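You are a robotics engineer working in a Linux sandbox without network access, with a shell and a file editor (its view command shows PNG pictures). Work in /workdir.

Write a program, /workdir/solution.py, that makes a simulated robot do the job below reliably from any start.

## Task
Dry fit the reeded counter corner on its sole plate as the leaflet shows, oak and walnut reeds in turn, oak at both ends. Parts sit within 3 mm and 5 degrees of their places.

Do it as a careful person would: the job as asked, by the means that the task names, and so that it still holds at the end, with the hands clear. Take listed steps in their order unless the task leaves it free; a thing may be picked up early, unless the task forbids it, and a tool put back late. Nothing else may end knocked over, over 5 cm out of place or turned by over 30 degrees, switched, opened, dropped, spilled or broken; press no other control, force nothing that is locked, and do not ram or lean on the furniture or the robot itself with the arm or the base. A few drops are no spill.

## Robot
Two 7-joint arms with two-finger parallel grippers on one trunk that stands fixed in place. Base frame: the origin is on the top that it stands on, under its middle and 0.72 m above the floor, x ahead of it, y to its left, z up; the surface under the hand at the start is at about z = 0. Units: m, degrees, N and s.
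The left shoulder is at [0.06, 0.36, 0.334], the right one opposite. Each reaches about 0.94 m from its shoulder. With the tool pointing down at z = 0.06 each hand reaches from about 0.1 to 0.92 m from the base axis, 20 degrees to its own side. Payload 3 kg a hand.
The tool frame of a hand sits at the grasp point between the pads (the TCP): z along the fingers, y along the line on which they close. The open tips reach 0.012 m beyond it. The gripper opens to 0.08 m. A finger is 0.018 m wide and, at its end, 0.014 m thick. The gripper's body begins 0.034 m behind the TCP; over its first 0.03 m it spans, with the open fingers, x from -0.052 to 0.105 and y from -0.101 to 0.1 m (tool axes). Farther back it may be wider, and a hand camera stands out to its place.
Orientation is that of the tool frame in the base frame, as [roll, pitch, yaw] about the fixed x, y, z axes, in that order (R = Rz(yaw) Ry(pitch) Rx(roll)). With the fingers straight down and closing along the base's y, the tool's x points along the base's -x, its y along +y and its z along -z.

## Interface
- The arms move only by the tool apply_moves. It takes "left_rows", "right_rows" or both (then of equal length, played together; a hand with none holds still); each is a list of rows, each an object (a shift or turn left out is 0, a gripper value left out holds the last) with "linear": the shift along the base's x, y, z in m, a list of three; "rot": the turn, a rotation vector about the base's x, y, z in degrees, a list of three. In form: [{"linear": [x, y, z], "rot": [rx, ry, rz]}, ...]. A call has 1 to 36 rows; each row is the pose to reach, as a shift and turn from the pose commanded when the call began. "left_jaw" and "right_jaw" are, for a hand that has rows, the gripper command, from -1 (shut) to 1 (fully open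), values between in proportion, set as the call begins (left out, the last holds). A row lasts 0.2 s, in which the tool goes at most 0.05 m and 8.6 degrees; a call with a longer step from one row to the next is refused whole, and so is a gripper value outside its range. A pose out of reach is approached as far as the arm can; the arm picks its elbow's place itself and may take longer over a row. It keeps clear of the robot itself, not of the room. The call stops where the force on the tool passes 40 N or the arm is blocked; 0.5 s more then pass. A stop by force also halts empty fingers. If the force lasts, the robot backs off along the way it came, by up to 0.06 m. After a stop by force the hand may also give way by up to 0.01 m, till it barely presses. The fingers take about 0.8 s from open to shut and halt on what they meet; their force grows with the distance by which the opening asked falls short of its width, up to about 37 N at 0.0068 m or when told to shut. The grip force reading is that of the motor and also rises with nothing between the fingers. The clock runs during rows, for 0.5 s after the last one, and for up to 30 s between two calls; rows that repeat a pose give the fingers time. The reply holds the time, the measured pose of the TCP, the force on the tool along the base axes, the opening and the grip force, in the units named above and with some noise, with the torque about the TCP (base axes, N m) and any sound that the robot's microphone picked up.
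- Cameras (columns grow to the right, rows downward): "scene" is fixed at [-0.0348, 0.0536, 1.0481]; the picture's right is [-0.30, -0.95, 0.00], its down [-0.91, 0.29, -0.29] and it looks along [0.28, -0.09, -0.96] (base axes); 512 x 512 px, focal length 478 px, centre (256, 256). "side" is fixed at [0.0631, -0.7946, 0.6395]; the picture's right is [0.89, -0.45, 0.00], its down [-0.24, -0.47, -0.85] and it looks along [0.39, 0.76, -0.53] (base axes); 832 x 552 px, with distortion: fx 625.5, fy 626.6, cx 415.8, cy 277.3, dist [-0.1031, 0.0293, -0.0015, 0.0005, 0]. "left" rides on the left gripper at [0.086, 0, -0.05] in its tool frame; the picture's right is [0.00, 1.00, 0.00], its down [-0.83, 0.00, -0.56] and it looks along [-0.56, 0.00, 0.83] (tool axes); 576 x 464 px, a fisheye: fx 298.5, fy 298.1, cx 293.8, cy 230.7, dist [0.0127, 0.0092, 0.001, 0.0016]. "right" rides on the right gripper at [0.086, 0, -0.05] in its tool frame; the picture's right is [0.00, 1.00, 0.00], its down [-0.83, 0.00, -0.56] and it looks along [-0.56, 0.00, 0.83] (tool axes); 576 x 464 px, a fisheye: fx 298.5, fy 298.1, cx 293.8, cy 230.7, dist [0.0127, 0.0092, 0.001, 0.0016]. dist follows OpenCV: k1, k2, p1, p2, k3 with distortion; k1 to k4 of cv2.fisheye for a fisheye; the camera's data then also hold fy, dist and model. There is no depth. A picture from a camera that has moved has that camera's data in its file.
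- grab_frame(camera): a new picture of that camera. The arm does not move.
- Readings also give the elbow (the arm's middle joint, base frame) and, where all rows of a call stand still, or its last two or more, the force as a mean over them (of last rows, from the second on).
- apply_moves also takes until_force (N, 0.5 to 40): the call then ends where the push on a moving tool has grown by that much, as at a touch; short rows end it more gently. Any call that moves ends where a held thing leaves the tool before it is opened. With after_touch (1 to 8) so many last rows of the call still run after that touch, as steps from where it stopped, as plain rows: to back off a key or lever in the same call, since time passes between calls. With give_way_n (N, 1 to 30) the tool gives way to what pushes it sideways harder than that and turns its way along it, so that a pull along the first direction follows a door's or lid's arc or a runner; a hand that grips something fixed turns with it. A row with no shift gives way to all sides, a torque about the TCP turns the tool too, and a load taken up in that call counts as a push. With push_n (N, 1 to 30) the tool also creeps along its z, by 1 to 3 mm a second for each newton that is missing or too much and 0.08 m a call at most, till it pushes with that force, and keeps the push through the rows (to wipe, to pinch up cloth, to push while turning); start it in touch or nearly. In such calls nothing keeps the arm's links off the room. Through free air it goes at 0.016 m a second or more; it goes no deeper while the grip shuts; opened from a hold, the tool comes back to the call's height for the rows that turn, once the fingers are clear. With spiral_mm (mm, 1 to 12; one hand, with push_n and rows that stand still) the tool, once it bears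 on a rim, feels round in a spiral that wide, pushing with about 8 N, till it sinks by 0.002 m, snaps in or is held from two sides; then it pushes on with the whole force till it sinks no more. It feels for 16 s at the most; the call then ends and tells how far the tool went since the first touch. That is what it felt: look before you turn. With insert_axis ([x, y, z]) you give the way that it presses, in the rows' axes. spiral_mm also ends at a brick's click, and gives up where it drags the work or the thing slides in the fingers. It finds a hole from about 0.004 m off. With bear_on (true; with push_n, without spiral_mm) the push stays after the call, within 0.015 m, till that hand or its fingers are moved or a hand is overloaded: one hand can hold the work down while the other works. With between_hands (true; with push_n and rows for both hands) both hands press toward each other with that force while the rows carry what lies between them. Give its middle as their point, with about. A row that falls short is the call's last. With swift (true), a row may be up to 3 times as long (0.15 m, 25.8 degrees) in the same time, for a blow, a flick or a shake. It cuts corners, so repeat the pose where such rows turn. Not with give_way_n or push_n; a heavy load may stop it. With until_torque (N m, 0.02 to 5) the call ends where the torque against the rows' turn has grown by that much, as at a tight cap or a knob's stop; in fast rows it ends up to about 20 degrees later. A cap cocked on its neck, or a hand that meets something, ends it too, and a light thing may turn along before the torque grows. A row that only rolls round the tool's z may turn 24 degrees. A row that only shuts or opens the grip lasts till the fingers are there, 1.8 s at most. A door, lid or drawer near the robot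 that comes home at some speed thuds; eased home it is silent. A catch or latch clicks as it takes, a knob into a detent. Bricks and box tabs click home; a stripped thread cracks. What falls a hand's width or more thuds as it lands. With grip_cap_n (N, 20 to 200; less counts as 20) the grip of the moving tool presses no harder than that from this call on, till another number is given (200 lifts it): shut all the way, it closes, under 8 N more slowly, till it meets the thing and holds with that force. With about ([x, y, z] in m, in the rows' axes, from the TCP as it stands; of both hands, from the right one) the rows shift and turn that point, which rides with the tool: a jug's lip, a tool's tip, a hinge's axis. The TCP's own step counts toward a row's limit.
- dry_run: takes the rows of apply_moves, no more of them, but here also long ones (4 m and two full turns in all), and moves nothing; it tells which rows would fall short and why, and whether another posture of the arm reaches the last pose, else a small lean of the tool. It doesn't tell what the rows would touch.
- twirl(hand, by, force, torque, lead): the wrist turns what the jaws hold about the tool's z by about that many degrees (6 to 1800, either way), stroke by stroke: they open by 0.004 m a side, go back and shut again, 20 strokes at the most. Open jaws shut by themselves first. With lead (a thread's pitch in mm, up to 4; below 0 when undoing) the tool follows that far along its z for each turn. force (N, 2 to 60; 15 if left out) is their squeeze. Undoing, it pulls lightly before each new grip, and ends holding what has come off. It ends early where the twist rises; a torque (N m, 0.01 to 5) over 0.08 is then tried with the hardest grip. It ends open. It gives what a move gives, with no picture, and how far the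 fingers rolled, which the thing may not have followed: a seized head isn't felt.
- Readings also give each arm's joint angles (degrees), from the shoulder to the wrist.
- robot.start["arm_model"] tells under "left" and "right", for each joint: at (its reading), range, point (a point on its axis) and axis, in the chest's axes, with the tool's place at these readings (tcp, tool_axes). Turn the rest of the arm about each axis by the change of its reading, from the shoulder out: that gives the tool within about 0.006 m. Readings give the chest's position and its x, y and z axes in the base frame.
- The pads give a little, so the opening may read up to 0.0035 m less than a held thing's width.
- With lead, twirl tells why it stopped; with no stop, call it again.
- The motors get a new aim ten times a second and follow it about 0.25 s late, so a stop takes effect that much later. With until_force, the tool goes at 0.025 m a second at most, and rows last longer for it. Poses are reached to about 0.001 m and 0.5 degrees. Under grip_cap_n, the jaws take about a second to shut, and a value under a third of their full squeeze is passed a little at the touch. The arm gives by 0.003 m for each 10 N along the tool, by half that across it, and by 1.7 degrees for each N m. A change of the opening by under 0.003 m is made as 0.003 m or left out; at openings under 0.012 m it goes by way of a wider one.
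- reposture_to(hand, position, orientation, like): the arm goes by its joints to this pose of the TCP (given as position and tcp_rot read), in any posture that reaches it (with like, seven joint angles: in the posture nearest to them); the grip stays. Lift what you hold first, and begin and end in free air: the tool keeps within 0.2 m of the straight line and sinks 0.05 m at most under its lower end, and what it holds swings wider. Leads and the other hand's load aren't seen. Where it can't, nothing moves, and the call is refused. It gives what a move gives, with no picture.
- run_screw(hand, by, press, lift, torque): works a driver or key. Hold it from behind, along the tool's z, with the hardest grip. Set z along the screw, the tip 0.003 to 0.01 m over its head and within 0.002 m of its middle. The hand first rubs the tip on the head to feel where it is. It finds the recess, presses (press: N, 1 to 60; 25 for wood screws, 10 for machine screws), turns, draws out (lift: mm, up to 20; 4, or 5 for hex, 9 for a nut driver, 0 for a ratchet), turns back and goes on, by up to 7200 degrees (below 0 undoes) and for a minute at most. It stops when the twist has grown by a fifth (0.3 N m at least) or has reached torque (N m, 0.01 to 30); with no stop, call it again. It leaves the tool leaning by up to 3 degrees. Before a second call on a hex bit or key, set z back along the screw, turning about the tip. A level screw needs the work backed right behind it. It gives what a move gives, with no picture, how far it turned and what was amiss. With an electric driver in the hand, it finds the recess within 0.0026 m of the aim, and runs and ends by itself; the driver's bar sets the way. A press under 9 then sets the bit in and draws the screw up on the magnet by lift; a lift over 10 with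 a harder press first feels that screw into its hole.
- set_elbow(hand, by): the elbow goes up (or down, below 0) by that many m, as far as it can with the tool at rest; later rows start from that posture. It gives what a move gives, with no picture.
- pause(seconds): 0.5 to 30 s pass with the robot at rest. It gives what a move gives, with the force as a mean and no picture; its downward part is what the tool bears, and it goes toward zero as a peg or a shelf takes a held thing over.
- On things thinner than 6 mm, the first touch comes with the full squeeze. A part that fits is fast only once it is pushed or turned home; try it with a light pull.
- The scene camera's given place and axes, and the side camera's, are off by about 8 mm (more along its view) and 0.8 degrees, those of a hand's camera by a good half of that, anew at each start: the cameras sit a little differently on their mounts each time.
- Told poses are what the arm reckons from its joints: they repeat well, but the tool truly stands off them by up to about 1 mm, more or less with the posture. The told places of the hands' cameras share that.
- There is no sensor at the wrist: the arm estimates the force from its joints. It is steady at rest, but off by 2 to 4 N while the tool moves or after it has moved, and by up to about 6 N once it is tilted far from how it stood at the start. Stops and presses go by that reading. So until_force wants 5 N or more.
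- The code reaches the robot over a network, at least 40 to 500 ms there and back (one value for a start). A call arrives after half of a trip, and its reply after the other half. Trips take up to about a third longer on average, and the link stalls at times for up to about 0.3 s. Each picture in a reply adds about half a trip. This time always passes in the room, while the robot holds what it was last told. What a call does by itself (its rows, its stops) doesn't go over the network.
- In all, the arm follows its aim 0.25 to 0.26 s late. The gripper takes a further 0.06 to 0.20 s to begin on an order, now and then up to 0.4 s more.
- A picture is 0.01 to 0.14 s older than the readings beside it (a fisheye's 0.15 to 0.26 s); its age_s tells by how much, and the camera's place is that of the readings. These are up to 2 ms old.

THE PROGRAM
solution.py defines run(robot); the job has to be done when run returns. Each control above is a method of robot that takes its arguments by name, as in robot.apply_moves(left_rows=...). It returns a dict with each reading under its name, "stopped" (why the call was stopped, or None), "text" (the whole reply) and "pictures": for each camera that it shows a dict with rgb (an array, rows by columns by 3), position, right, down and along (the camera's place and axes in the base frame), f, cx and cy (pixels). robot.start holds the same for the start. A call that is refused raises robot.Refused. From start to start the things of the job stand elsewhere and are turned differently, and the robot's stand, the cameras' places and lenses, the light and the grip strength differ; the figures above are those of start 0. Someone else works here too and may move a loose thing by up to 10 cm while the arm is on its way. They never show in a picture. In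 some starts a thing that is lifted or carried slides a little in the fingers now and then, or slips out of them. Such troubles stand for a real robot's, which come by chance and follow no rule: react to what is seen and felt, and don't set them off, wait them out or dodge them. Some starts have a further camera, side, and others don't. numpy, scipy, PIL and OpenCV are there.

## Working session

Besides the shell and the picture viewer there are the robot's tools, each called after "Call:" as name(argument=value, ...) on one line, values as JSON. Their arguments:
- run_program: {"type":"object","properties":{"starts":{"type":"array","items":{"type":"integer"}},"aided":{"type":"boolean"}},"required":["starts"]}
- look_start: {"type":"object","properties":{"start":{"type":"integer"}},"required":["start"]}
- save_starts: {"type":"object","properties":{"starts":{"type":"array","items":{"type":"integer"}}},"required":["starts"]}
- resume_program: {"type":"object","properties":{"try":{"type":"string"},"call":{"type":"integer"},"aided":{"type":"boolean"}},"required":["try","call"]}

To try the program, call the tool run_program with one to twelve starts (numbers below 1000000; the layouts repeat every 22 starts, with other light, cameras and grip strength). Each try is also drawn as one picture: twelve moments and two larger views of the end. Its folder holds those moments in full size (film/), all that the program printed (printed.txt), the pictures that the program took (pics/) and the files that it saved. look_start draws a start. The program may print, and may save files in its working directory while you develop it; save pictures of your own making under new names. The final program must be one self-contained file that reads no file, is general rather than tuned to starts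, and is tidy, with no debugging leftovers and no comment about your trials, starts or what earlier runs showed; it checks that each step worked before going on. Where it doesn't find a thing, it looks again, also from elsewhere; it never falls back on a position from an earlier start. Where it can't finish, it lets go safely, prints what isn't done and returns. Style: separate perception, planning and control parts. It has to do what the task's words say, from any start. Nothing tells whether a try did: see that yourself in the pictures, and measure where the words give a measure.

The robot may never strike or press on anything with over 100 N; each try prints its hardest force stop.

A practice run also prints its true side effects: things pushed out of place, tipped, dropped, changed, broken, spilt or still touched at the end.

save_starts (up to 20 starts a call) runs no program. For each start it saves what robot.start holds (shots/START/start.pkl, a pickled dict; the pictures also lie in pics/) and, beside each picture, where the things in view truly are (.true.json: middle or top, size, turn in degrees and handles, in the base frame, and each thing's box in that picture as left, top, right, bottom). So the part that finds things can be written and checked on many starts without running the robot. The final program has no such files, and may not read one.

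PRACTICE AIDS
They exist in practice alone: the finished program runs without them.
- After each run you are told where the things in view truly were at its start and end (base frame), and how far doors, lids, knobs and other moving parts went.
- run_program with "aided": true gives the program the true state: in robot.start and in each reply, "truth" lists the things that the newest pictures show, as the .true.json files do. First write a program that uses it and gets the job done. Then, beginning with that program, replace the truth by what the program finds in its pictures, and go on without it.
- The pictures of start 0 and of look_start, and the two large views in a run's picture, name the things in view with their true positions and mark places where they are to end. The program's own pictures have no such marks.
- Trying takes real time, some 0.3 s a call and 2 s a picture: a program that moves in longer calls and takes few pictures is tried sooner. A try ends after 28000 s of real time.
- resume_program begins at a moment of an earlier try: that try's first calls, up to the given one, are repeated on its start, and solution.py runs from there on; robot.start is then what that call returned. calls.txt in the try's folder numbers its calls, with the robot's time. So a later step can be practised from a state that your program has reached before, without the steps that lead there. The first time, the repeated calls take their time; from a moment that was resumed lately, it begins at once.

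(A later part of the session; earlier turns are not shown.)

Call:
run_program(starts=[110,111,114,116,117,120,122,123,124,129,130,149], aided=false)

```text
start 110: the program ran to its end; ended at 1015 s after 532 calls; force stops 0; side effects: none; picture: runs/035_start110/film.png
truly, at the start (base frame, m): curved top rib middle [0.205, 0.224, 0.009], turned -107.0 degrees; curved oak cap middle [0.19, -0.176, 0.011], turned 9.0 degrees; oak reed middle [0.427, 0.347, 0.059], turned -90.0 degrees; walnut reed middle [0.428, 0.293, 0.059], turned -90.0 degrees; oak reed middle [0.428, 0.239, 0.059], turned -90.0 degrees; walnut reed middle [0.484, 0.32, 0.059], turned -90.0 degrees; oak reed middle [0.484, 0.266, 0.059], turned -90.0 degrees; walnut reed middle [0.428, 0.185, 0.059], turned -90.0 degrees; oak reed middle [0.484, 0.212, 0.059], turned -90.0 degrees; walnut reed middle [0.485, 0.158, 0.059], turned -90.0 degrees; oak reed middle [0.429, 0.131, 0.059], turned -90.0 degrees; plywood stud middle [0.51, -0.135, 0.051], turned -85.0 degrees; plywood stud middle [0.52, -0.395, 0.051], turned -24.0 degrees; plywood stud middle [0.426, -0.026, 0.051], turned 167.0 degrees; plywood stud middle [0.309, -0.127, 0.032], turned -147.0 degrees; beech dowel middle [0.19, -0.055, 0.014], turned 136.0 degrees
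truly, at the end (base frame, m): curved top rib middle [0.289, 0.049, 0.103], turned -90.0 degrees; curved oak cap middle [0.289, 0.049, 0.123], turned -90.0 degrees; oak reed middle [0.295, -0.062, 0.059], turned -146.0 degrees; walnut reed middle [0.258, 0.02, 0.059], turned -105.0 degrees; oak reed middle [0.266, 0.109, 0.059], turned -101.0 degrees; walnut reed middle [0.278, -0.037, 0.059], turned -146.0 degrees; oak reed middle [0.266, -0.01, 0.059], turned -125.0 degrees; walnut reed middle [0.278, 0.137, 0.059], turned 11.0 degrees; oak reed middle [0.256, 0.05, 0.059], turned -150.0 degrees; walnut reed middle [0.258, 0.08, 0.059], turned -104.0 degrees; oak reed middle [0.295, 0.161, 0.059], turned 102.0 degrees; plywood stud middle [0.285, 0.081, 0.059], turned 78.0 degrees; plywood stud middle [0.285, 0.018, 0.059], turned -78.0 degrees; plywood stud middle [0.31, 0.139, 0.059], turned 54.0 degrees; plywood stud middle [0.31, -0.04, 0.059], turned 126.0 degrees; beech dowel middle [0.294, 0.111, 0.114], turned 82.0 degrees
Setback: the dowel slipped out of the right hand.
The corner is dry fitted.

start 111: the program ran to its end; ended at 1494 s after 714 calls; force stops 0; side effects: none; picture: runs/035_start111/film.png
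truly, at the start (base frame, m): curved top rib middle [0.137, 0.607, 0.009], turned 55.0 degrees; curved oak cap middle [0.192, -0.039, 0.011], turned -85.0 degrees; oak reed middle [0.392, 0.559, 0.059], turned -95.0 degrees; walnut reed middle [0.387, 0.505, 0.059], turned -95.0 degrees; oak reed middle [0.382, 0.451, 0.059], turned -95.0 degrees; walnut reed middle [0.445, 0.526, 0.059], turned -95.0 degrees; oak reed middle [0.44, 0.473, 0.059], turned -95.0 degrees; walnut reed middle [0.377, 0.397, 0.059], turned -95.0 degrees; oak reed middle [0.435, 0.419, 0.059], turned -95.0 degrees; walnut reed middle [0.43, 0.365, 0.059], turned -95.0 degrees; oak reed middle [0.372, 0.343, 0.059], turned -95.0 degrees; plywood stud middle [0.295, 0.038, 0.051], turned -134.0 degrees; plywood stud middle [0.488, 0.195, 0.051], turned -89.0 degrees; plywood stud middle [0.4, -0.253, 0.051], turned 105.0 degrees; plywood stud middle [0.538, -0.063, 0.02], turned 89.0 degrees; beech dowel middle [0.476, -0.221, 0.014], turned -1.0 degrees
truly, at the end (base frame, m): curved top rib middle [0.239, 0.2, 0.103], turned -90.0 degrees; curved oak cap middle [0.239, 0.2, 0.123], turned -90.0 degrees; oak reed middle [0.205, 0.2, 0.059], turned -16.0 degrees; walnut reed middle [0.228, 0.113, 0.059], turned -155.0 degrees; oak reed middle [0.245, 0.088, 0.059], turned 123.0 degrees; walnut reed middle [0.208, 0.17, 0.059], turned -94.0 degrees; oak reed middle [0.216, 0.259, 0.059], turned -33.0 degrees; walnut reed middle [0.228, 0.287, 0.059], turned 11.0 degrees; oak reed middle [0.216, 0.14, 0.059], turned 146.0 degrees; walnut reed middle [0.208, 0.23, 0.059], turned -78.0 degrees; oak reed middle [0.245, 0.312, 0.059], turned 101.0 degrees; plywood stud middle [0.26, 0.289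, 0.059], turned 54.0 degrees; plywood stud middle [0.235, 0.231, 0.059], turned 78.0 degrees; plywood stud middle [0.26, 0.11, 0.059], turned 126.0 degrees; plywood stud middle [0.235, 0.168, 0.059], turned -78.0 degrees; beech dowel middle [0.245, 0.138, 0.114], turned -141.0 degrees
Setback: the stud slipped out of the right hand.
Setback: the walnut reed slipped out of the left hand.
The corner is dry fitted.

start 114: the program ran to its end; ended at 850 s after 496 calls; force stops 0; side effects: none; picture: runs/035_start114/film.png
truly, at the start (base frame, m): curved top rib middle [0.267, 0.385, 0.009], turned -121.0 degrees; curved oak cap middle [0.206, -0.156, 0.011], turned 109.0 degrees; oak reed middle [0.432, 0.505, 0.059], turned -92.0 degrees; walnut reed middle [0.43, 0.451, 0.059], turned -92.0 degrees; oak reed middle [0.428, 0.397, 0.059], turned -92.0 degrees; walnut reed middle [0.487, 0.475, 0.059], turned -92.0 degrees; oak reed middle [0.485, 0.421, 0.059], turned -92.0 degrees; walnut reed middle [0.425, 0.343, 0.059], turned -92.0 degrees; oak reed middle [0.483, 0.367, 0.059], turned -92.0 degrees; walnut reed middle [0.48, 0.313, 0.059], turned -92.0 degrees; oak reed middle [0.423, 0.289, 0.059], turned -92.0 degrees; plywood stud middle [0.337, -0.021, 0.051], turned 141.0 degrees; plywood stud middle [0.338, 0.152, 0.051], turned -87.0 degrees; plywood stud middle [0.204, 0.05, 0.051], turned -25.0 degrees; plywood stud middle [0.462, -0.303, 0.051], turned 29.0 degrees; beech dowel middle [0.539, 0.183, 0.014], turned 107.0 degrees
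truly, at the end (base frame, m): curved top rib middle [0.289, 0.15, 0.103], turned -90.0 degrees; curved oak cap middle [0.289, 0.149, 0.123], turned -90.0 degrees; oak reed middle [0.266, 0.209, 0.059], turned -169.0 degrees; walnut reed middle [0.258, 0.12, 0.059], turned -113.0 degrees; oak reed middle [0.266, 0.091, 0.059], turned 143.0 degrees; walnut reed middle [0.258, 0.18, 0.059], turned -125.0 degrees; oak reed middle [0.256, 0.15, 0.059], turned 170.0 degrees; walnut reed middle [0.279, 0.063, 0.059], turned -152.0 degrees; oak reed middle [0.295, 0.039, 0.059], turned -169.0 degrees; walnut reed middle [0.278, 0.237, 0.059], turned 33.0 degrees; oak reed middle [0.295, 0.262, 0.059], turned 108.0 degrees; plywood stud middle [0.311, 0.06, 0.059], turned 126.0 degrees; plywood stud middle [0.311, 0.239, 0.059], turned 54.0 degrees; plywood stud middle [0.284, 0.181, 0.059], turned 78.0 degrees; beech dowel middle [0.294, 0.211, 0.114], turned -127.0 degrees; beech dowel middle [0.295, 0.087, 0.114], turned -3.0 degrees
The corner is dry fitted.

start 116: the program ran to its end; ended at 1305 s after 613 calls; force stops 0; side effects: none; picture: runs/035_start116/film.png
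truly, at the start (base frame, m): curved top rib middle [0.207, 0.125, 0.009], turned -127.0 degrees; curved oak cap middle [0.225, -0.532, 0.011], turned 62.0 degrees; oak reed middle [0.405, 0.27, 0.059], turned -82.0 degrees; walnut reed middle [0.413, 0.217, 0.059], turned -82.0 degrees; oak reed middle [0.421, 0.163, 0.059], turned -82.0 degrees; walnut reed middle [0.464, 0.252, 0.059], turned -82.0 degrees; oak reed middle [0.472, 0.198, 0.059], turned -82.0 degrees; walnut reed middle [0.429, 0.11, 0.059], turned -82.0 degrees; oak reed middle [0.48, 0.145, 0.059], turned -82.0 degrees; walnut reed middle [0.488, 0.092, 0.059], turned -82.0 degrees; oak reed middle [0.437, 0.057, 0.059], turned -82.0 degrees; plywood stud middle [0.534, -0.444, 0.051], turned 29.0 degrees; plywood stud middle [0.516, -0.086, 0.051], turned -66.0 degrees; plywood stud middle [0.5, -0.186, 0.051], turned 24.0 degrees; plywood stud middle [0.514, -0.345, 0.051], turned -99.0 degrees; beech dowel middle [0.44, -0.608, 0.014], turned 57.0 degrees
truly, at the end (base frame, m): curved top rib middle [0.288, -0.15, 0.103], turned -90.0 degrees; curved oak cap middle [0.288, -0.151, 0.123], turned -90.0 degrees; oak reed middle [0.295, -0.261, 0.059], turned -169.0 degrees; walnut reed middle [0.258, -0.18, 0.059], turned -34.0 degrees; oak reed middle [0.266, -0.091, 0.059], turned -124.0 degrees; walnut reed middle [0.278, -0.237, 0.059], turned -112.0 degrees; oak reed middle [0.266, -0.209, 0.059], turned 168.0 degrees; walnut reed middle [0.278, -0.063, 0.059], turned 160.0 degrees; oak reed middle [0.255, -0.15, 0.059], turned 170.0 degrees; walnut reed middle [0.258, -0.12, 0.059], turned 167.0 degrees; oak reed middle [0.295, -0.039, 0.059], turned -49.0 degrees; plywood stud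 middle [0.284, -0.182, 0.059], turned 102.0 degrees; plywood stud middle [0.31, -0.061, 0.059], turned 54.0 degrees; plywood stud middle [0.31, -0.24, 0.059], turned -54.0 degrees; plywood stud middle [0.284, -0.119, 0.059], turned -102.0 degrees; beech dowel middle [0.294, -0.212, 0.114], turned 80.0 degrees
Setback: the dowel slipped out of the left hand.
Setback: the top rib slipped out of the right hand.
Setback: the right hand fell short.
Setback: the top rib slipped out of the right hand.
The corner is dry fitted.

start 117: the program ran to its end; ended at 1181 s after 684 calls; force stops 0; side effects: none; picture: runs/035_start117/film.png
truly, at the start (base frame, m): curved top rib middle [0.158, 0.591, 0.009], turned 134.0 degrees; curved oak cap middle [0.236, -0.192, 0.011], turned -84.0 degrees; oak reed middle [0.394, 0.579, 0.059], turned -95.0 degrees; walnut reed middle [0.39, 0.526, 0.059], turned -95.0 degrees; oak reed middle [0.386, 0.472, 0.059], turned -95.0 degrees; walnut reed middle [0.448, 0.548, 0.059], turned -95.0 degrees; oak reed middle [0.444, 0.494, 0.059], turned -95.0 degrees; walnut reed middle [0.382, 0.418, 0.059], turned -95.0 degrees; oak reed middle [0.44, 0.44, 0.059], turned -95.0 degrees; walnut reed middle [0.435, 0.387, 0.059], turned -95.0 degrees; oak reed middle [0.377, 0.364, 0.059], turned -95.0 degrees; plywood stud middle [0.344, 0.227, 0.051], turned 44.0 degrees; plywood stud middle [0.462, 0.131, 0.051], turned 56.0 degrees; plywood stud middle [0.481, 0.02, 0.051], turned -101.0 degrees; plywood stud middle [0.143, -0.109, 0.051], turned -83.0 degrees; beech dowel middle [0.475, -0.094, 0.014], turned -150.0 degrees
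truly, at the end (base frame, m): curved top rib middle [0.239, 0.2, 0.103], turned -90.0 degrees; curved oak cap middle [0.239, 0.2, 0.123], turned -90.0 degrees; oak reed middle [0.205, 0.2, 0.059], turned 146.0 degrees; walnut reed middle [0.228, 0.113, 0.059], turned -154.0 degrees; oak reed middle [0.245, 0.088, 0.059], turned 123.0 degrees; walnut reed middle [0.208, 0.17, 0.059], turned -33.0 degrees; oak reed middle [0.215, 0.259, 0.059], turned 34.0 degrees; walnut reed middle [0.228, 0.286, 0.059], turned -12.0 degrees; oak reed middle [0.215, 0.141, 0.059], turned 145.0 degrees; walnut reed middle [0.208, 0.23, 0.059], turned 101.0 degrees; oak reed middle [0.245, 0.311, 0.059], turned -10.0 degrees; plywood stud middle [0.261, 0.289, 0.059], turned -126.0 degrees; plywood stud middle [0.26, 0.111, 0.059], turned 126.0 degrees; plywood stud middle [0.235, 0.232, 0.059], turned 78.0 degrees; plywood stud middle [0.235, 0.168, 0.059], turned 102.0 degrees; beech dowel middle [0.244, 0.138, 0.114], turned -154.0 degrees
Setback: the top rib slipped out of the left hand.
The corner is dry fitted.

start 120: the program ran to its end; ended at 1063 s after 555 calls; force stops 0; side effects: none; picture: runs/035_start120/film.png
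truly, at the start (base frame, m): curved top rib middle [0.169, 0.074, 0.009], turned 89.0 degrees; curved oak cap middle [0.118, -0.574, 0.011], turned 78.0 degrees; oak reed middle [0.376, 0.125, 0.059], turned -84.0 degrees; walnut reed middle [0.381, 0.072, 0.059], turned -84.0 degrees; oak reed middle [0.386, 0.018, 0.059], turned -84.0 degrees; walnut reed middle [0.434, 0.104, 0.059], turned -84.0 degrees; oak reed middle [0.44, 0.05, 0.059], turned -84.0 degrees; walnut reed middle [0.392, -0.036, 0.059], turned -84.0 degrees; oak reed middle [0.445, -0.004, 0.059], turned -84.0 degrees; walnut reed middle [0.45, -0.057, 0.059], turned -84.0 degrees; oak reed middle [0.397, -0.09, 0.059], turned -84.0 degrees; plywood stud middle [0.456, -0.614, 0.051], turned -131.0 degrees; plywood stud middle [0.276, -0.367, 0.051], turned 146.0 degrees; plywood stud middle [0.409, -0.201, 0.051], turned 1.0 degrees; plywood stud middle [0.335, -0.602, 0.051], turned -42.0 degrees; beech dowel middle [0.477, -0.315, 0.014], turned -168.0 degrees
truly, at the end (base frame, m): curved top rib middle [0.239, -0.149, 0.103], turned -90.0 degrees; curved oak cap middle [0.239, -0.148, 0.123], turned -90.0 degrees; oak reed middle [0.245, -0.261, 0.059], turned 177.0 degrees; walnut reed middle [0.208, -0.18, 0.059], turned -114.0 degrees; oak reed middle [0.215, -0.091, 0.059], turned 149.0 degrees; walnut reed middle [0.228, -0.237, 0.059], turned -146.0 degrees; oak reed middle [0.216, -0.209, 0.059], turned 165.0 degrees; walnut reed middle [0.228, -0.063, 0.059], turned 151.0 degrees; oak reed middle [0.205, -0.15, 0.059], turned 139.0 degrees; walnut reed middle [0.208, -0.12, 0.059], turned 169.0 degrees; oak reed middle [0.245, -0.038, 0.059], turned 102.0 degrees; plywood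 stud middle [0.234, -0.181, 0.059], turned -78.0 degrees; plywood stud middle [0.26, -0.06, 0.059], turned -126.0 degrees; plywood stud middle [0.26, -0.239, 0.059], turned -54.0 degrees; plywood stud middle [0.234, -0.118, 0.059], turned 78.0 degrees; beech dowel middle [0.244, -0.087, 0.114], turned 78.0 degrees
Setback: the stud clung to the right hand.
The corner is dry fitted.

start 122: the program ran to its end; ended at 1383 s after 681 calls; force stops 0; side effects: none; picture: runs/035_start122/film.png
truly, at the start (base frame, m): curved top rib middle [0.23, 0.338, 0.009], turned -80.0 degrees; curved oak cap middle [0.119, -0.041, 0.011], turned -88.0 degrees; oak reed middle [0.394, 0.376, 0.059], turned -88.0 degrees; walnut reed middle [0.396, 0.322, 0.059], turned -88.0 degrees; oak reed middle [0.398, 0.268, 0.059], turned -88.0 degrees; walnut reed middle [0.451, 0.35, 0.059], turned -88.0 degrees; oak reed middle [0.453, 0.296, 0.059], turned -88.0 degrees; walnut reed middle [0.4, 0.214, 0.059], turned -88.0 degrees; oak reed middle [0.455, 0.242, 0.059], turned -88.0 degrees; walnut reed middle [0.457, 0.189, 0.059], turned -88.0 degrees; oak reed middle [0.401, 0.16, 0.059], turned -88.0 degrees; plywood stud middle [0.352, -0.022, 0.009], turned 134.0 degrees; plywood stud middle [0.489, -0.417, 0.051], turned 61.0 degrees; plywood stud middle [0.259, -0.292, 0.051], turned -142.0 degrees; plywood stud middle [0.36, -0.536, 0.02], turned 4.0 degrees; beech dowel middle [0.182, -0.38, 0.014], turned -122.0 degrees
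truly, at the end (base frame, m): curved top rib middle [0.239, 0.0, 0.103], turned -90.0 degrees; curved oak cap middle [0.238, 0.0, 0.123], turned -90.0 degrees; oak reed middle [0.245, -0.112, 0.059], turned -161.0 degrees; walnut reed middle [0.228, 0.087, 0.059], turned 150.0 degrees; oak reed middle [0.216, 0.059, 0.059], turned 124.0 degrees; walnut reed middle [0.228, -0.087, 0.059], turned -81.0 degrees; oak reed middle [0.215, -0.059, 0.059], turned 155.0 degrees; walnut reed middle [0.208, 0.03, 0.059], turned -170.0 degrees; oak reed middle [0.205, 0.0, 0.059], turned -56.0 degrees; walnut reed middle [0.208, -0.03, 0.059], turned -169.0 degrees; oak reed middle [0.245, 0.112, 0.059], turned 111.0 degrees; plywood stud middle [0.26, 0.089, 0.059], turned 54.0 degrees; plywood stud middle [0.234, -0.032, 0.059], turned 102.0 degrees; plywood stud middle [0.234, 0.032, 0.059], turned -102.0 degrees; plywood stud middle [0.26, -0.09, 0.059], turned -54.0 degrees; beech dowel middle [0.244, -0.062, 0.114], turned -164.0 degrees
Setback: the cap tipped in the hand.
Setback: the right hand fell short.
Setback: the right hand fell short.
Setback: the top rib slipped out of the right hand.
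Setback: the right hand fell short.
Setback: the top rib slipped out of the right hand.
Setback: the top rib slipped out of the right hand.
The corner is dry fitted.

start 123: the program ran to its end; ended at 973 s after 570 calls; force stops 0; side effects: none; picture: runs/035_start123/film.png
truly, at the start (base frame, m): curved top rib middle [0.068, 0.579, 0.009], turned 42.0 degrees; curved oak cap middle [0.183, -0.059, 0.011], turned -98.0 degrees; oak reed middle [0.347, 0.539, 0.059], turned -76.0 degrees; walnut reed middle [0.361, 0.487, 0.059], turned -76.0 degrees; oak reed middle [0.374, 0.435, 0.059], turned -76.0 degrees; walnut reed middle [0.408, 0.527, 0.059], turned -76.0 degrees; oak reed middle [0.422, 0.475, 0.059], turned -76.0 degrees; walnut reed middle [0.388, 0.382, 0.059], turned -76.0 degrees; oak reed middle [0.435, 0.422, 0.059], turned -76.0 degrees; walnut reed middle [0.449, 0.37, 0.059], turned -76.0 degrees; oak reed middle [0.401, 0.33, 0.059], turned -76.0 degrees; plywood stud middle [0.178, 0.199, 0.051], turned 87.0 degrees; plywood stud middle [0.291, 0.234, 0.051], turned 20.0 degrees; plywood stud middle [0.313, 0.062, 0.051], turned -112.0 degrees; plywood stud middle [0.478, -0.184, 0.051], turned -93.0 degrees; beech dowel middle [0.381, 0.132, 0.014], turned -5.0 degrees
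truly, at the end (base frame, m): curved top rib middle [0.239, 0.199, 0.103], turned -90.0 degrees; curved oak cap middle [0.239, 0.198, 0.123], turned -90.0 degrees; oak reed middle [0.205, 0.2, 0.059], turned -124.0 degrees; walnut reed middle [0.228, 0.113, 0.059], turned -123.0 degrees; oak reed middle [0.245, 0.088, 0.059], turned 123.0 degrees; walnut reed middle [0.208, 0.17, 0.059], turned -100.0 degrees; oak reed middle [0.216, 0.259, 0.059], turned 11.0 degrees; walnut reed middle [0.228, 0.286, 0.059], turned 11.0 degrees; oak reed middle [0.216, 0.14, 0.059], turned 146.0 degrees; walnut reed middle [0.208, 0.23, 0.059], turned 57.0 degrees; oak reed middle [0.245, 0.311, 0.059], turned -101.0 degrees; plywood stud middle [0.26, 0.289, 0.059], turned -126.0 degrees; plywood stud middle [0.26, 0.11, 0.059], turned 126.0 degrees; plywood stud middle [0.234, 0.231, 0.059], turned 78.0 degrees; plywood stud middle [0.234, 0.168, 0.059], turned -78.0 degrees; beech dowel middle [0.231, 0.199, 0.114], turned 72.0 degrees
The corner is dry fitted.

start 124: the program ran to its end; ended at 1076 s after 552 calls; force stops 0; side effects: none; picture: runs/035_start124/film.png
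truly, at the start (base frame, m): curved top rib middle [0.273, 0.146, 0.009], turned -102.0 degrees; curved oak cap middle [0.219, -0.52, 0.011], turned 163.0 degrees; oak reed middle [0.444, 0.246, 0.059], turned -86.0 degrees; walnut reed middle [0.448, 0.192, 0.059], turned -86.0 degrees; oak reed middle [0.451, 0.138, 0.059], turned -86.0 degrees; walnut reed middle [0.502, 0.223, 0.059], turned -86.0 degrees; oak reed middle [0.505, 0.169, 0.059], turned -86.0 degrees; walnut reed middle [0.454, 0.085, 0.059], turned -86.0 degrees; oak reed middle [0.509, 0.115, 0.059], turned -86.0 degrees; walnut reed middle [0.512, 0.061, 0.059], turned -86.0 degrees; oak reed middle [0.458, 0.031, 0.059], turned -86.0 degrees; plywood stud middle [0.486, -0.103, 0.051], turned -144.0 degrees; plywood stud middle [0.52, -0.358, 0.051], turned -137.0 degrees; plywood stud middle [0.532, -0.222, 0.009], turned -14.0 degrees; plywood stud middle [0.347, -0.296, 0.051], turned -71.0 degrees; beech dowel middle [0.499, -0.047, 0.014], turned -59.0 degrees
truly, at the end (base frame, m): curved top rib middle [0.289, -0.15, 0.103], turned -90.0 degrees; curved oak cap middle [0.289, -0.15, 0.123], turned -91.0 degrees; oak reed middle [0.295, -0.262, 0.059], turned -151.0 degrees; walnut reed middle [0.258, -0.18, 0.059], turned -170.0 degrees; oak reed middle [0.265, -0.091, 0.059], turned 125.0 degrees; walnut reed middle [0.278, -0.236, 0.059], turned -146.0 degrees; oak reed middle [0.266, -0.209, 0.059], turned 155.0 degrees; walnut reed middle [0.278, -0.063, 0.059], turned 145.0 degrees; oak reed middle [0.256, -0.15, 0.059], turned 147.0 degrees; walnut reed middle [0.258, -0.12, 0.059], turned -153.0 degrees; oak reed middle [0.295, -0.038, 0.059], turned -78.0 degrees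; plywood stud middle [0.31, -0.24, 0.059], turned 126.0 degrees; plywood stud middle [0.284, -0.119, 0.059], turned -102.0 degrees; plywood stud middle [0.285, -0.182, 0.059], turned 102.0 degrees; plywood stud middle [0.31, -0.061, 0.059], turned 54.0 degrees; beech dowel middle [0.294, -0.212, 0.114], turned -124.0 degrees
Setback: the stud is not where it was.
The corner is dry fitted.

start 129: the program ran to its end; ended at 1255 s after 657 calls; force stops 0; side effects: none; picture: runs/035_start129/film.png
truly, at the start (base frame, m): curved top rib middle [0.156, 0.16, 0.009], turned 160.0 degrees; curved oak cap middle [0.209, -0.541, 0.011], turned -169.0 degrees; oak reed middle [0.386, 0.245, 0.059], turned -89.0 degrees; walnut reed middle [0.387, 0.191, 0.059], turned -89.0 degrees; oak reed middle [0.388, 0.137, 0.059], turned -89.0 degrees; walnut reed middle [0.443, 0.219, 0.059], turned -89.0 degrees; oak reed middle [0.444, 0.165, 0.059], turned -89.0 degrees; walnut reed middle [0.389, 0.083, 0.059], turned -89.0 degrees; oak reed middle [0.445, 0.111, 0.059], turned -89.0 degrees; walnut reed middle [0.446, 0.057, 0.059], turned -89.0 degrees; oak reed middle [0.39, 0.029, 0.059], turned -89.0 degrees; plywood stud middle [0.431, -0.034, 0.009], turned -100.0 degrees; plywood stud middle [0.35, -0.314, 0.02], turned 33.0 degrees; plywood stud middle [0.245, -0.288, 0.051], turned 164.0 degrees; plywood stud middle [0.552, -0.629, 0.009], turned 4.0 degrees; beech dowel middle [0.482, -0.086, 0.014], turned 73.0 degrees
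truly, at the end (base frame, m): curved top rib middle [0.289, -0.15, 0.103], turned -90.0 degrees; curved oak cap middle [0.289, -0.149, 0.123], turned -91.0 degrees; oak reed middle [0.295, -0.261, 0.059], turned -172.0 degrees; walnut reed middle [0.258, -0.12, 0.059], turned -75.0 degrees; oak reed middle [0.266, -0.091, 0.059], turned 130.0 degrees; walnut reed middle [0.278, -0.236, 0.059], turned -120.0 degrees; oak reed middle [0.265, -0.209, 0.059], turned -171.0 degrees; walnut reed middle [0.278, -0.063, 0.059], turned 145.0 degrees; oak reed middle [0.255, -0.15, 0.059], turned -119.0 degrees; walnut reed middle [0.258, -0.18, 0.059], turned 158.0 degrees; oak reed middle [0.295, -0.038, 0.059], turned -66.0 degrees; plywood stud middle [0.31, -0.06, 0.059], turned 54.0 degrees; plywood stud middle [0.285, -0.118, 0.059], turned 78.0 degrees; plywood stud middle [0.31, -0.239, 0.059], turned 126.0 degrees; plywood stud middle [0.284, -0.181, 0.059], turned -78.0 degrees; beech dowel middle [0.295, -0.087, 0.114], turned 100.0 degrees
Setback: the stud can't be made out in the hand.
Setback: the stud can't be made out in the hand.
Setback: the oak reed slipped out of the left hand.
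The corner is dry fitted.

start 130: the program ran to its end; ended at 1180 s after 594 calls; force stops 0; side effects: none; picture: runs/035_start130/film.png
truly, at the start (base frame, m): curved top rib middle [0.286, 0.158, 0.009], turned 117.0 degrees; curved oak cap middle [0.127, -0.555, 0.011], turned -177.0 degrees; oak reed middle [0.458, 0.101, 0.059], turned -96.0 degrees; walnut reed middle [0.453, 0.048, 0.059], turned -96.0 degrees; oak reed middle [0.448, -0.006, 0.059], turned -96.0 degrees; walnut reed middle [0.511, 0.069, 0.059], turned -96.0 degrees; oak reed middle [0.506, 0.015, 0.059], turned -96.0 degrees; walnut reed middle [0.443, -0.06, 0.059], turned -96.0 degrees; oak reed middle [0.501, -0.038, 0.059], turned -96.0 degrees; walnut reed middle [0.496, -0.092, 0.059], turned -96.0 degrees; oak reed middle [0.437, -0.114, 0.059], turned -96.0 degrees; plywood stud middle [0.476, -0.616, 0.051], turned -41.0 degrees; plywood stud middle [0.52, -0.546, 0.051], turned -74.0 degrees; plywood stud middle [0.523, -0.3, 0.051], turned 43.0 degrees; plywood stud middle [0.401, -0.247, 0.051], turned 67.0 degrees; beech dowel middle [0.204, -0.222, 0.014], turned 91.0 degrees
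truly, at the end (base frame, m): curved top rib middle [0.289, -0.15, 0.103], turned -90.0 degrees; curved oak cap middle [0.289, -0.15, 0.123], turned -90.0 degrees; oak reed middle [0.295, -0.262, 0.059], turned -176.0 degrees; walnut reed middle [0.259, -0.18, 0.059], turned -168.0 degrees; oak reed middle [0.266, -0.091, 0.059], turned 123.0 degrees; walnut reed middle [0.279, -0.237, 0.059], turned -124.0 degrees; oak reed middle [0.266, -0.209, 0.059], turned 170.0 degrees; walnut reed middle [0.278, -0.064, 0.059], turned 144.0 degrees; oak reed middle [0.256, -0.15, 0.059], turned 145.0 degrees; walnut reed middle [0.258, -0.12, 0.059], turned 165.0 degrees; oak reed middle [0.295, -0.038, 0.059], turned 124.0 degrees; plywood stud middle [0.31, -0.239, 0.059], turned 126.0 degrees; plywood stud middle [0.284, -0.182, 0.059], turned -78.0 degrees; plywood stud middle [0.285, -0.118, 0.059], turned 78.0 degrees; plywood stud middle [0.31, -0.061, 0.059], turned 54.0 degrees; beech dowel middle [0.294, -0.088, 0.114], turned -36.0 degrees
Setback: the walnut reed slipped out of the left hand.
The corner is dry fitted.

start 149: the program ran to its end; ended at 1245 s after 673 calls; force stops 0; side effects: none; picture: runs/035_start149/film.png
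truly, at the start (base frame, m): curved top rib middle [0.131, 0.18, 0.009], turned -11.0 degrees; curved oak cap middle [0.245, -0.491, 0.011], turned 88.0 degrees; oak reed middle [0.393, 0.118, 0.059], turned -101.0 degrees; walnut reed middle [0.383, 0.065, 0.059], turned -101.0 degrees; oak reed middle [0.372, 0.013, 0.059], turned -101.0 degrees; walnut reed middle [0.443, 0.081, 0.059], turned -101.0 degrees; oak reed middle [0.432, 0.028, 0.059], turned -101.0 degrees; walnut reed middle [0.361, -0.04, 0.059], turned -101.0 degrees; oak reed middle [0.421, -0.025, 0.059], turned -101.0 degrees; walnut reed middle [0.411, -0.078, 0.059], turned -101.0 degrees; oak reed middle [0.351, -0.093, 0.059], turned -101.0 degrees; plywood stud middle [0.309, -0.196, 0.051], turned -22.0 degrees; plywood stud middle [0.438, -0.189, 0.051], turned 12.0 degrees; plywood stud middle [0.424, -0.634, 0.051], turned 44.0 degrees; plywood stud middle [0.364, -0.655, 0.051], turned 50.0 degrees; beech dowel middle [0.465, -0.455, 0.014], turned -4.0 degrees
truly, at the end (base frame, m): curved top rib middle [0.239, -0.2, 0.103], turned -90.0 degrees; curved oak cap middle [0.238, -0.199, 0.123], turned -90.0 degrees; oak reed middle [0.246, -0.312, 0.059], turned -147.0 degrees; walnut reed middle [0.208, -0.23, 0.059], turned 122.0 degrees; oak reed middle [0.216, -0.141, 0.059], turned 120.0 degrees; walnut reed middle [0.228, -0.286, 0.059], turned -126.0 degrees; oak reed middle [0.215, -0.259, 0.059], turned 32.0 degrees; walnut reed middle [0.228, -0.113, 0.059], turned 147.0 degrees; oak reed middle [0.205, -0.2, 0.059], turned 146.0 degrees; walnut reed middle [0.208, -0.17, 0.059], turned 162.0 degrees; oak reed middle [0.245, -0.088, 0.059], turned 162.0 degrees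; plywood stud middle [0.26, -0.11, 0.059], turned -126.0 degrees; plywood stud middle [0.26, -0.289, 0.059], turned -54.0 degrees; plywood stud middle [0.234, -0.231, 0.059], turned 102.0 degrees; plywood stud middle [0.234, -0.168, 0.059], turned 78.0 degrees; beech dowel middle [0.231, -0.2, 0.114], turned -96.0 degrees
The corner is dry fitted.
```

```bash
cd /workdir && cmp solution.py solution_v4.py && echo same && cat t66.py && cat t64.py && ls | head -150
```

```text
same
from pv import *
import sys
R=sys.argv[1]; S=[int(s) for s in sys.argv[2:]]
ims=[]
for s in S:
    run=f'{R}_start{s}'
    f=sorted(glob.glob(f'runs/{run}/film/*.png'))[-1]; im=np.array(Image.open(f).convert('RGB')); h,w=im.shape[:2]; im=im[:,(w-h)//2:(w+h)//2]
    im=np.clip(im*min(2.2,105/np.median(im)),0,255).astype(np.uint8); im=cv2.resize(im,(320,320),interpolation=cv2.INTER_AREA)
    cv2.putText(im,str(s),(5,20),0,.7,(255,255,0),2)
    b=pic(pics(run)[-6 if s not in (98,) else -2][2])['rgb']; b=np.clip(b*min(2.5,110/np.median(b)),0,255).astype(np.uint8)
    ims.append(np.hstack([im,cv2.resize(b,(397,320),interpolation=cv2.INTER_AREA)]))
sheet(ims,3,'a.png')
from pv import *
import sys
R=sys.argv[1]; S=[int(s) for s in sys.argv[2:]]
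ims=[]
for s in S:
    run=f'{R}_start{s}'; f=pics(run)[-2][2]; im=pic(f)['rgb']; im=np.clip(im*min(2.5,110/np.median(im)),0,255).astype(np.uint8)
    im=np.ascontiguousarray(im[20:400,48:528]); cv2.putText(im,str(s),(5,20),0,.7,(255,255,0),2); ims.append(im)
sheet(ims,4,'a.png')
build.sh
cam.py
col.pkl
col.py
cs.py
data.py
dev.sh
e.py
ed.py
exp1.py
exp_cling.py
hook_collect.py
hook_dev.py
kin.py
meas.py
mkpre.py
mon.txt
o1.txt
o2.txt
par.sh
pics
plan.py
plane.py
pre
probe_lib.py
prof
pv.py
runs
shots
sol.py
solution.py
solution_dev_bak.py
solution_v1.py
solution_v2.py
solution_v3.py
solution_v4.py
src
src_bak11
src_bak9
st.py
start0
t1.py
t10.py
t11.py
t12.py
t13.out
t13.py
t14.py
t15.py
t16.py
t17.py
t18.py
t19.py
t2.py
t20.py
t21.py
t22.py
t23.py
t24.py
t25.py
t26.py
t27.py
t28.py
t28b.py
t29.py
t3.py
t30.py
t31.py
t32.py
t33.py
t34.py
t35.py
t36.py
t37.py
t38.py
t39.py
t4.py
t40.py
t41.py
t42.py
t43.py
t44.py
t45.py
t46.py
t47.py
t48.py
t49.py
t5.py
t50.py
t51.py
t52.py
t53.py
t54.py
t55.py
t56.py
t57.py
t58.py
t59.py
t6.py
t60.py
t61.py
t62.py
t63.py
t64.py
t65.py
t66.py
t67.py
t68.py
t69.py
t7.py
t70.py
t71.py
t72.py
t73.py
t8.py
t9.py
tr.py
v
```

```bash
cd /workdir && python3 t66.py 035 110 111 114 116 117 120 122 123 124 129 130 149 && cp v/a.png v/a66.png && python3 t64.py 035 110 111 114 116 117 120 122 123 124 129 130 149 && cp v/a.png v/a64.png
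```

```text
(no output)
```

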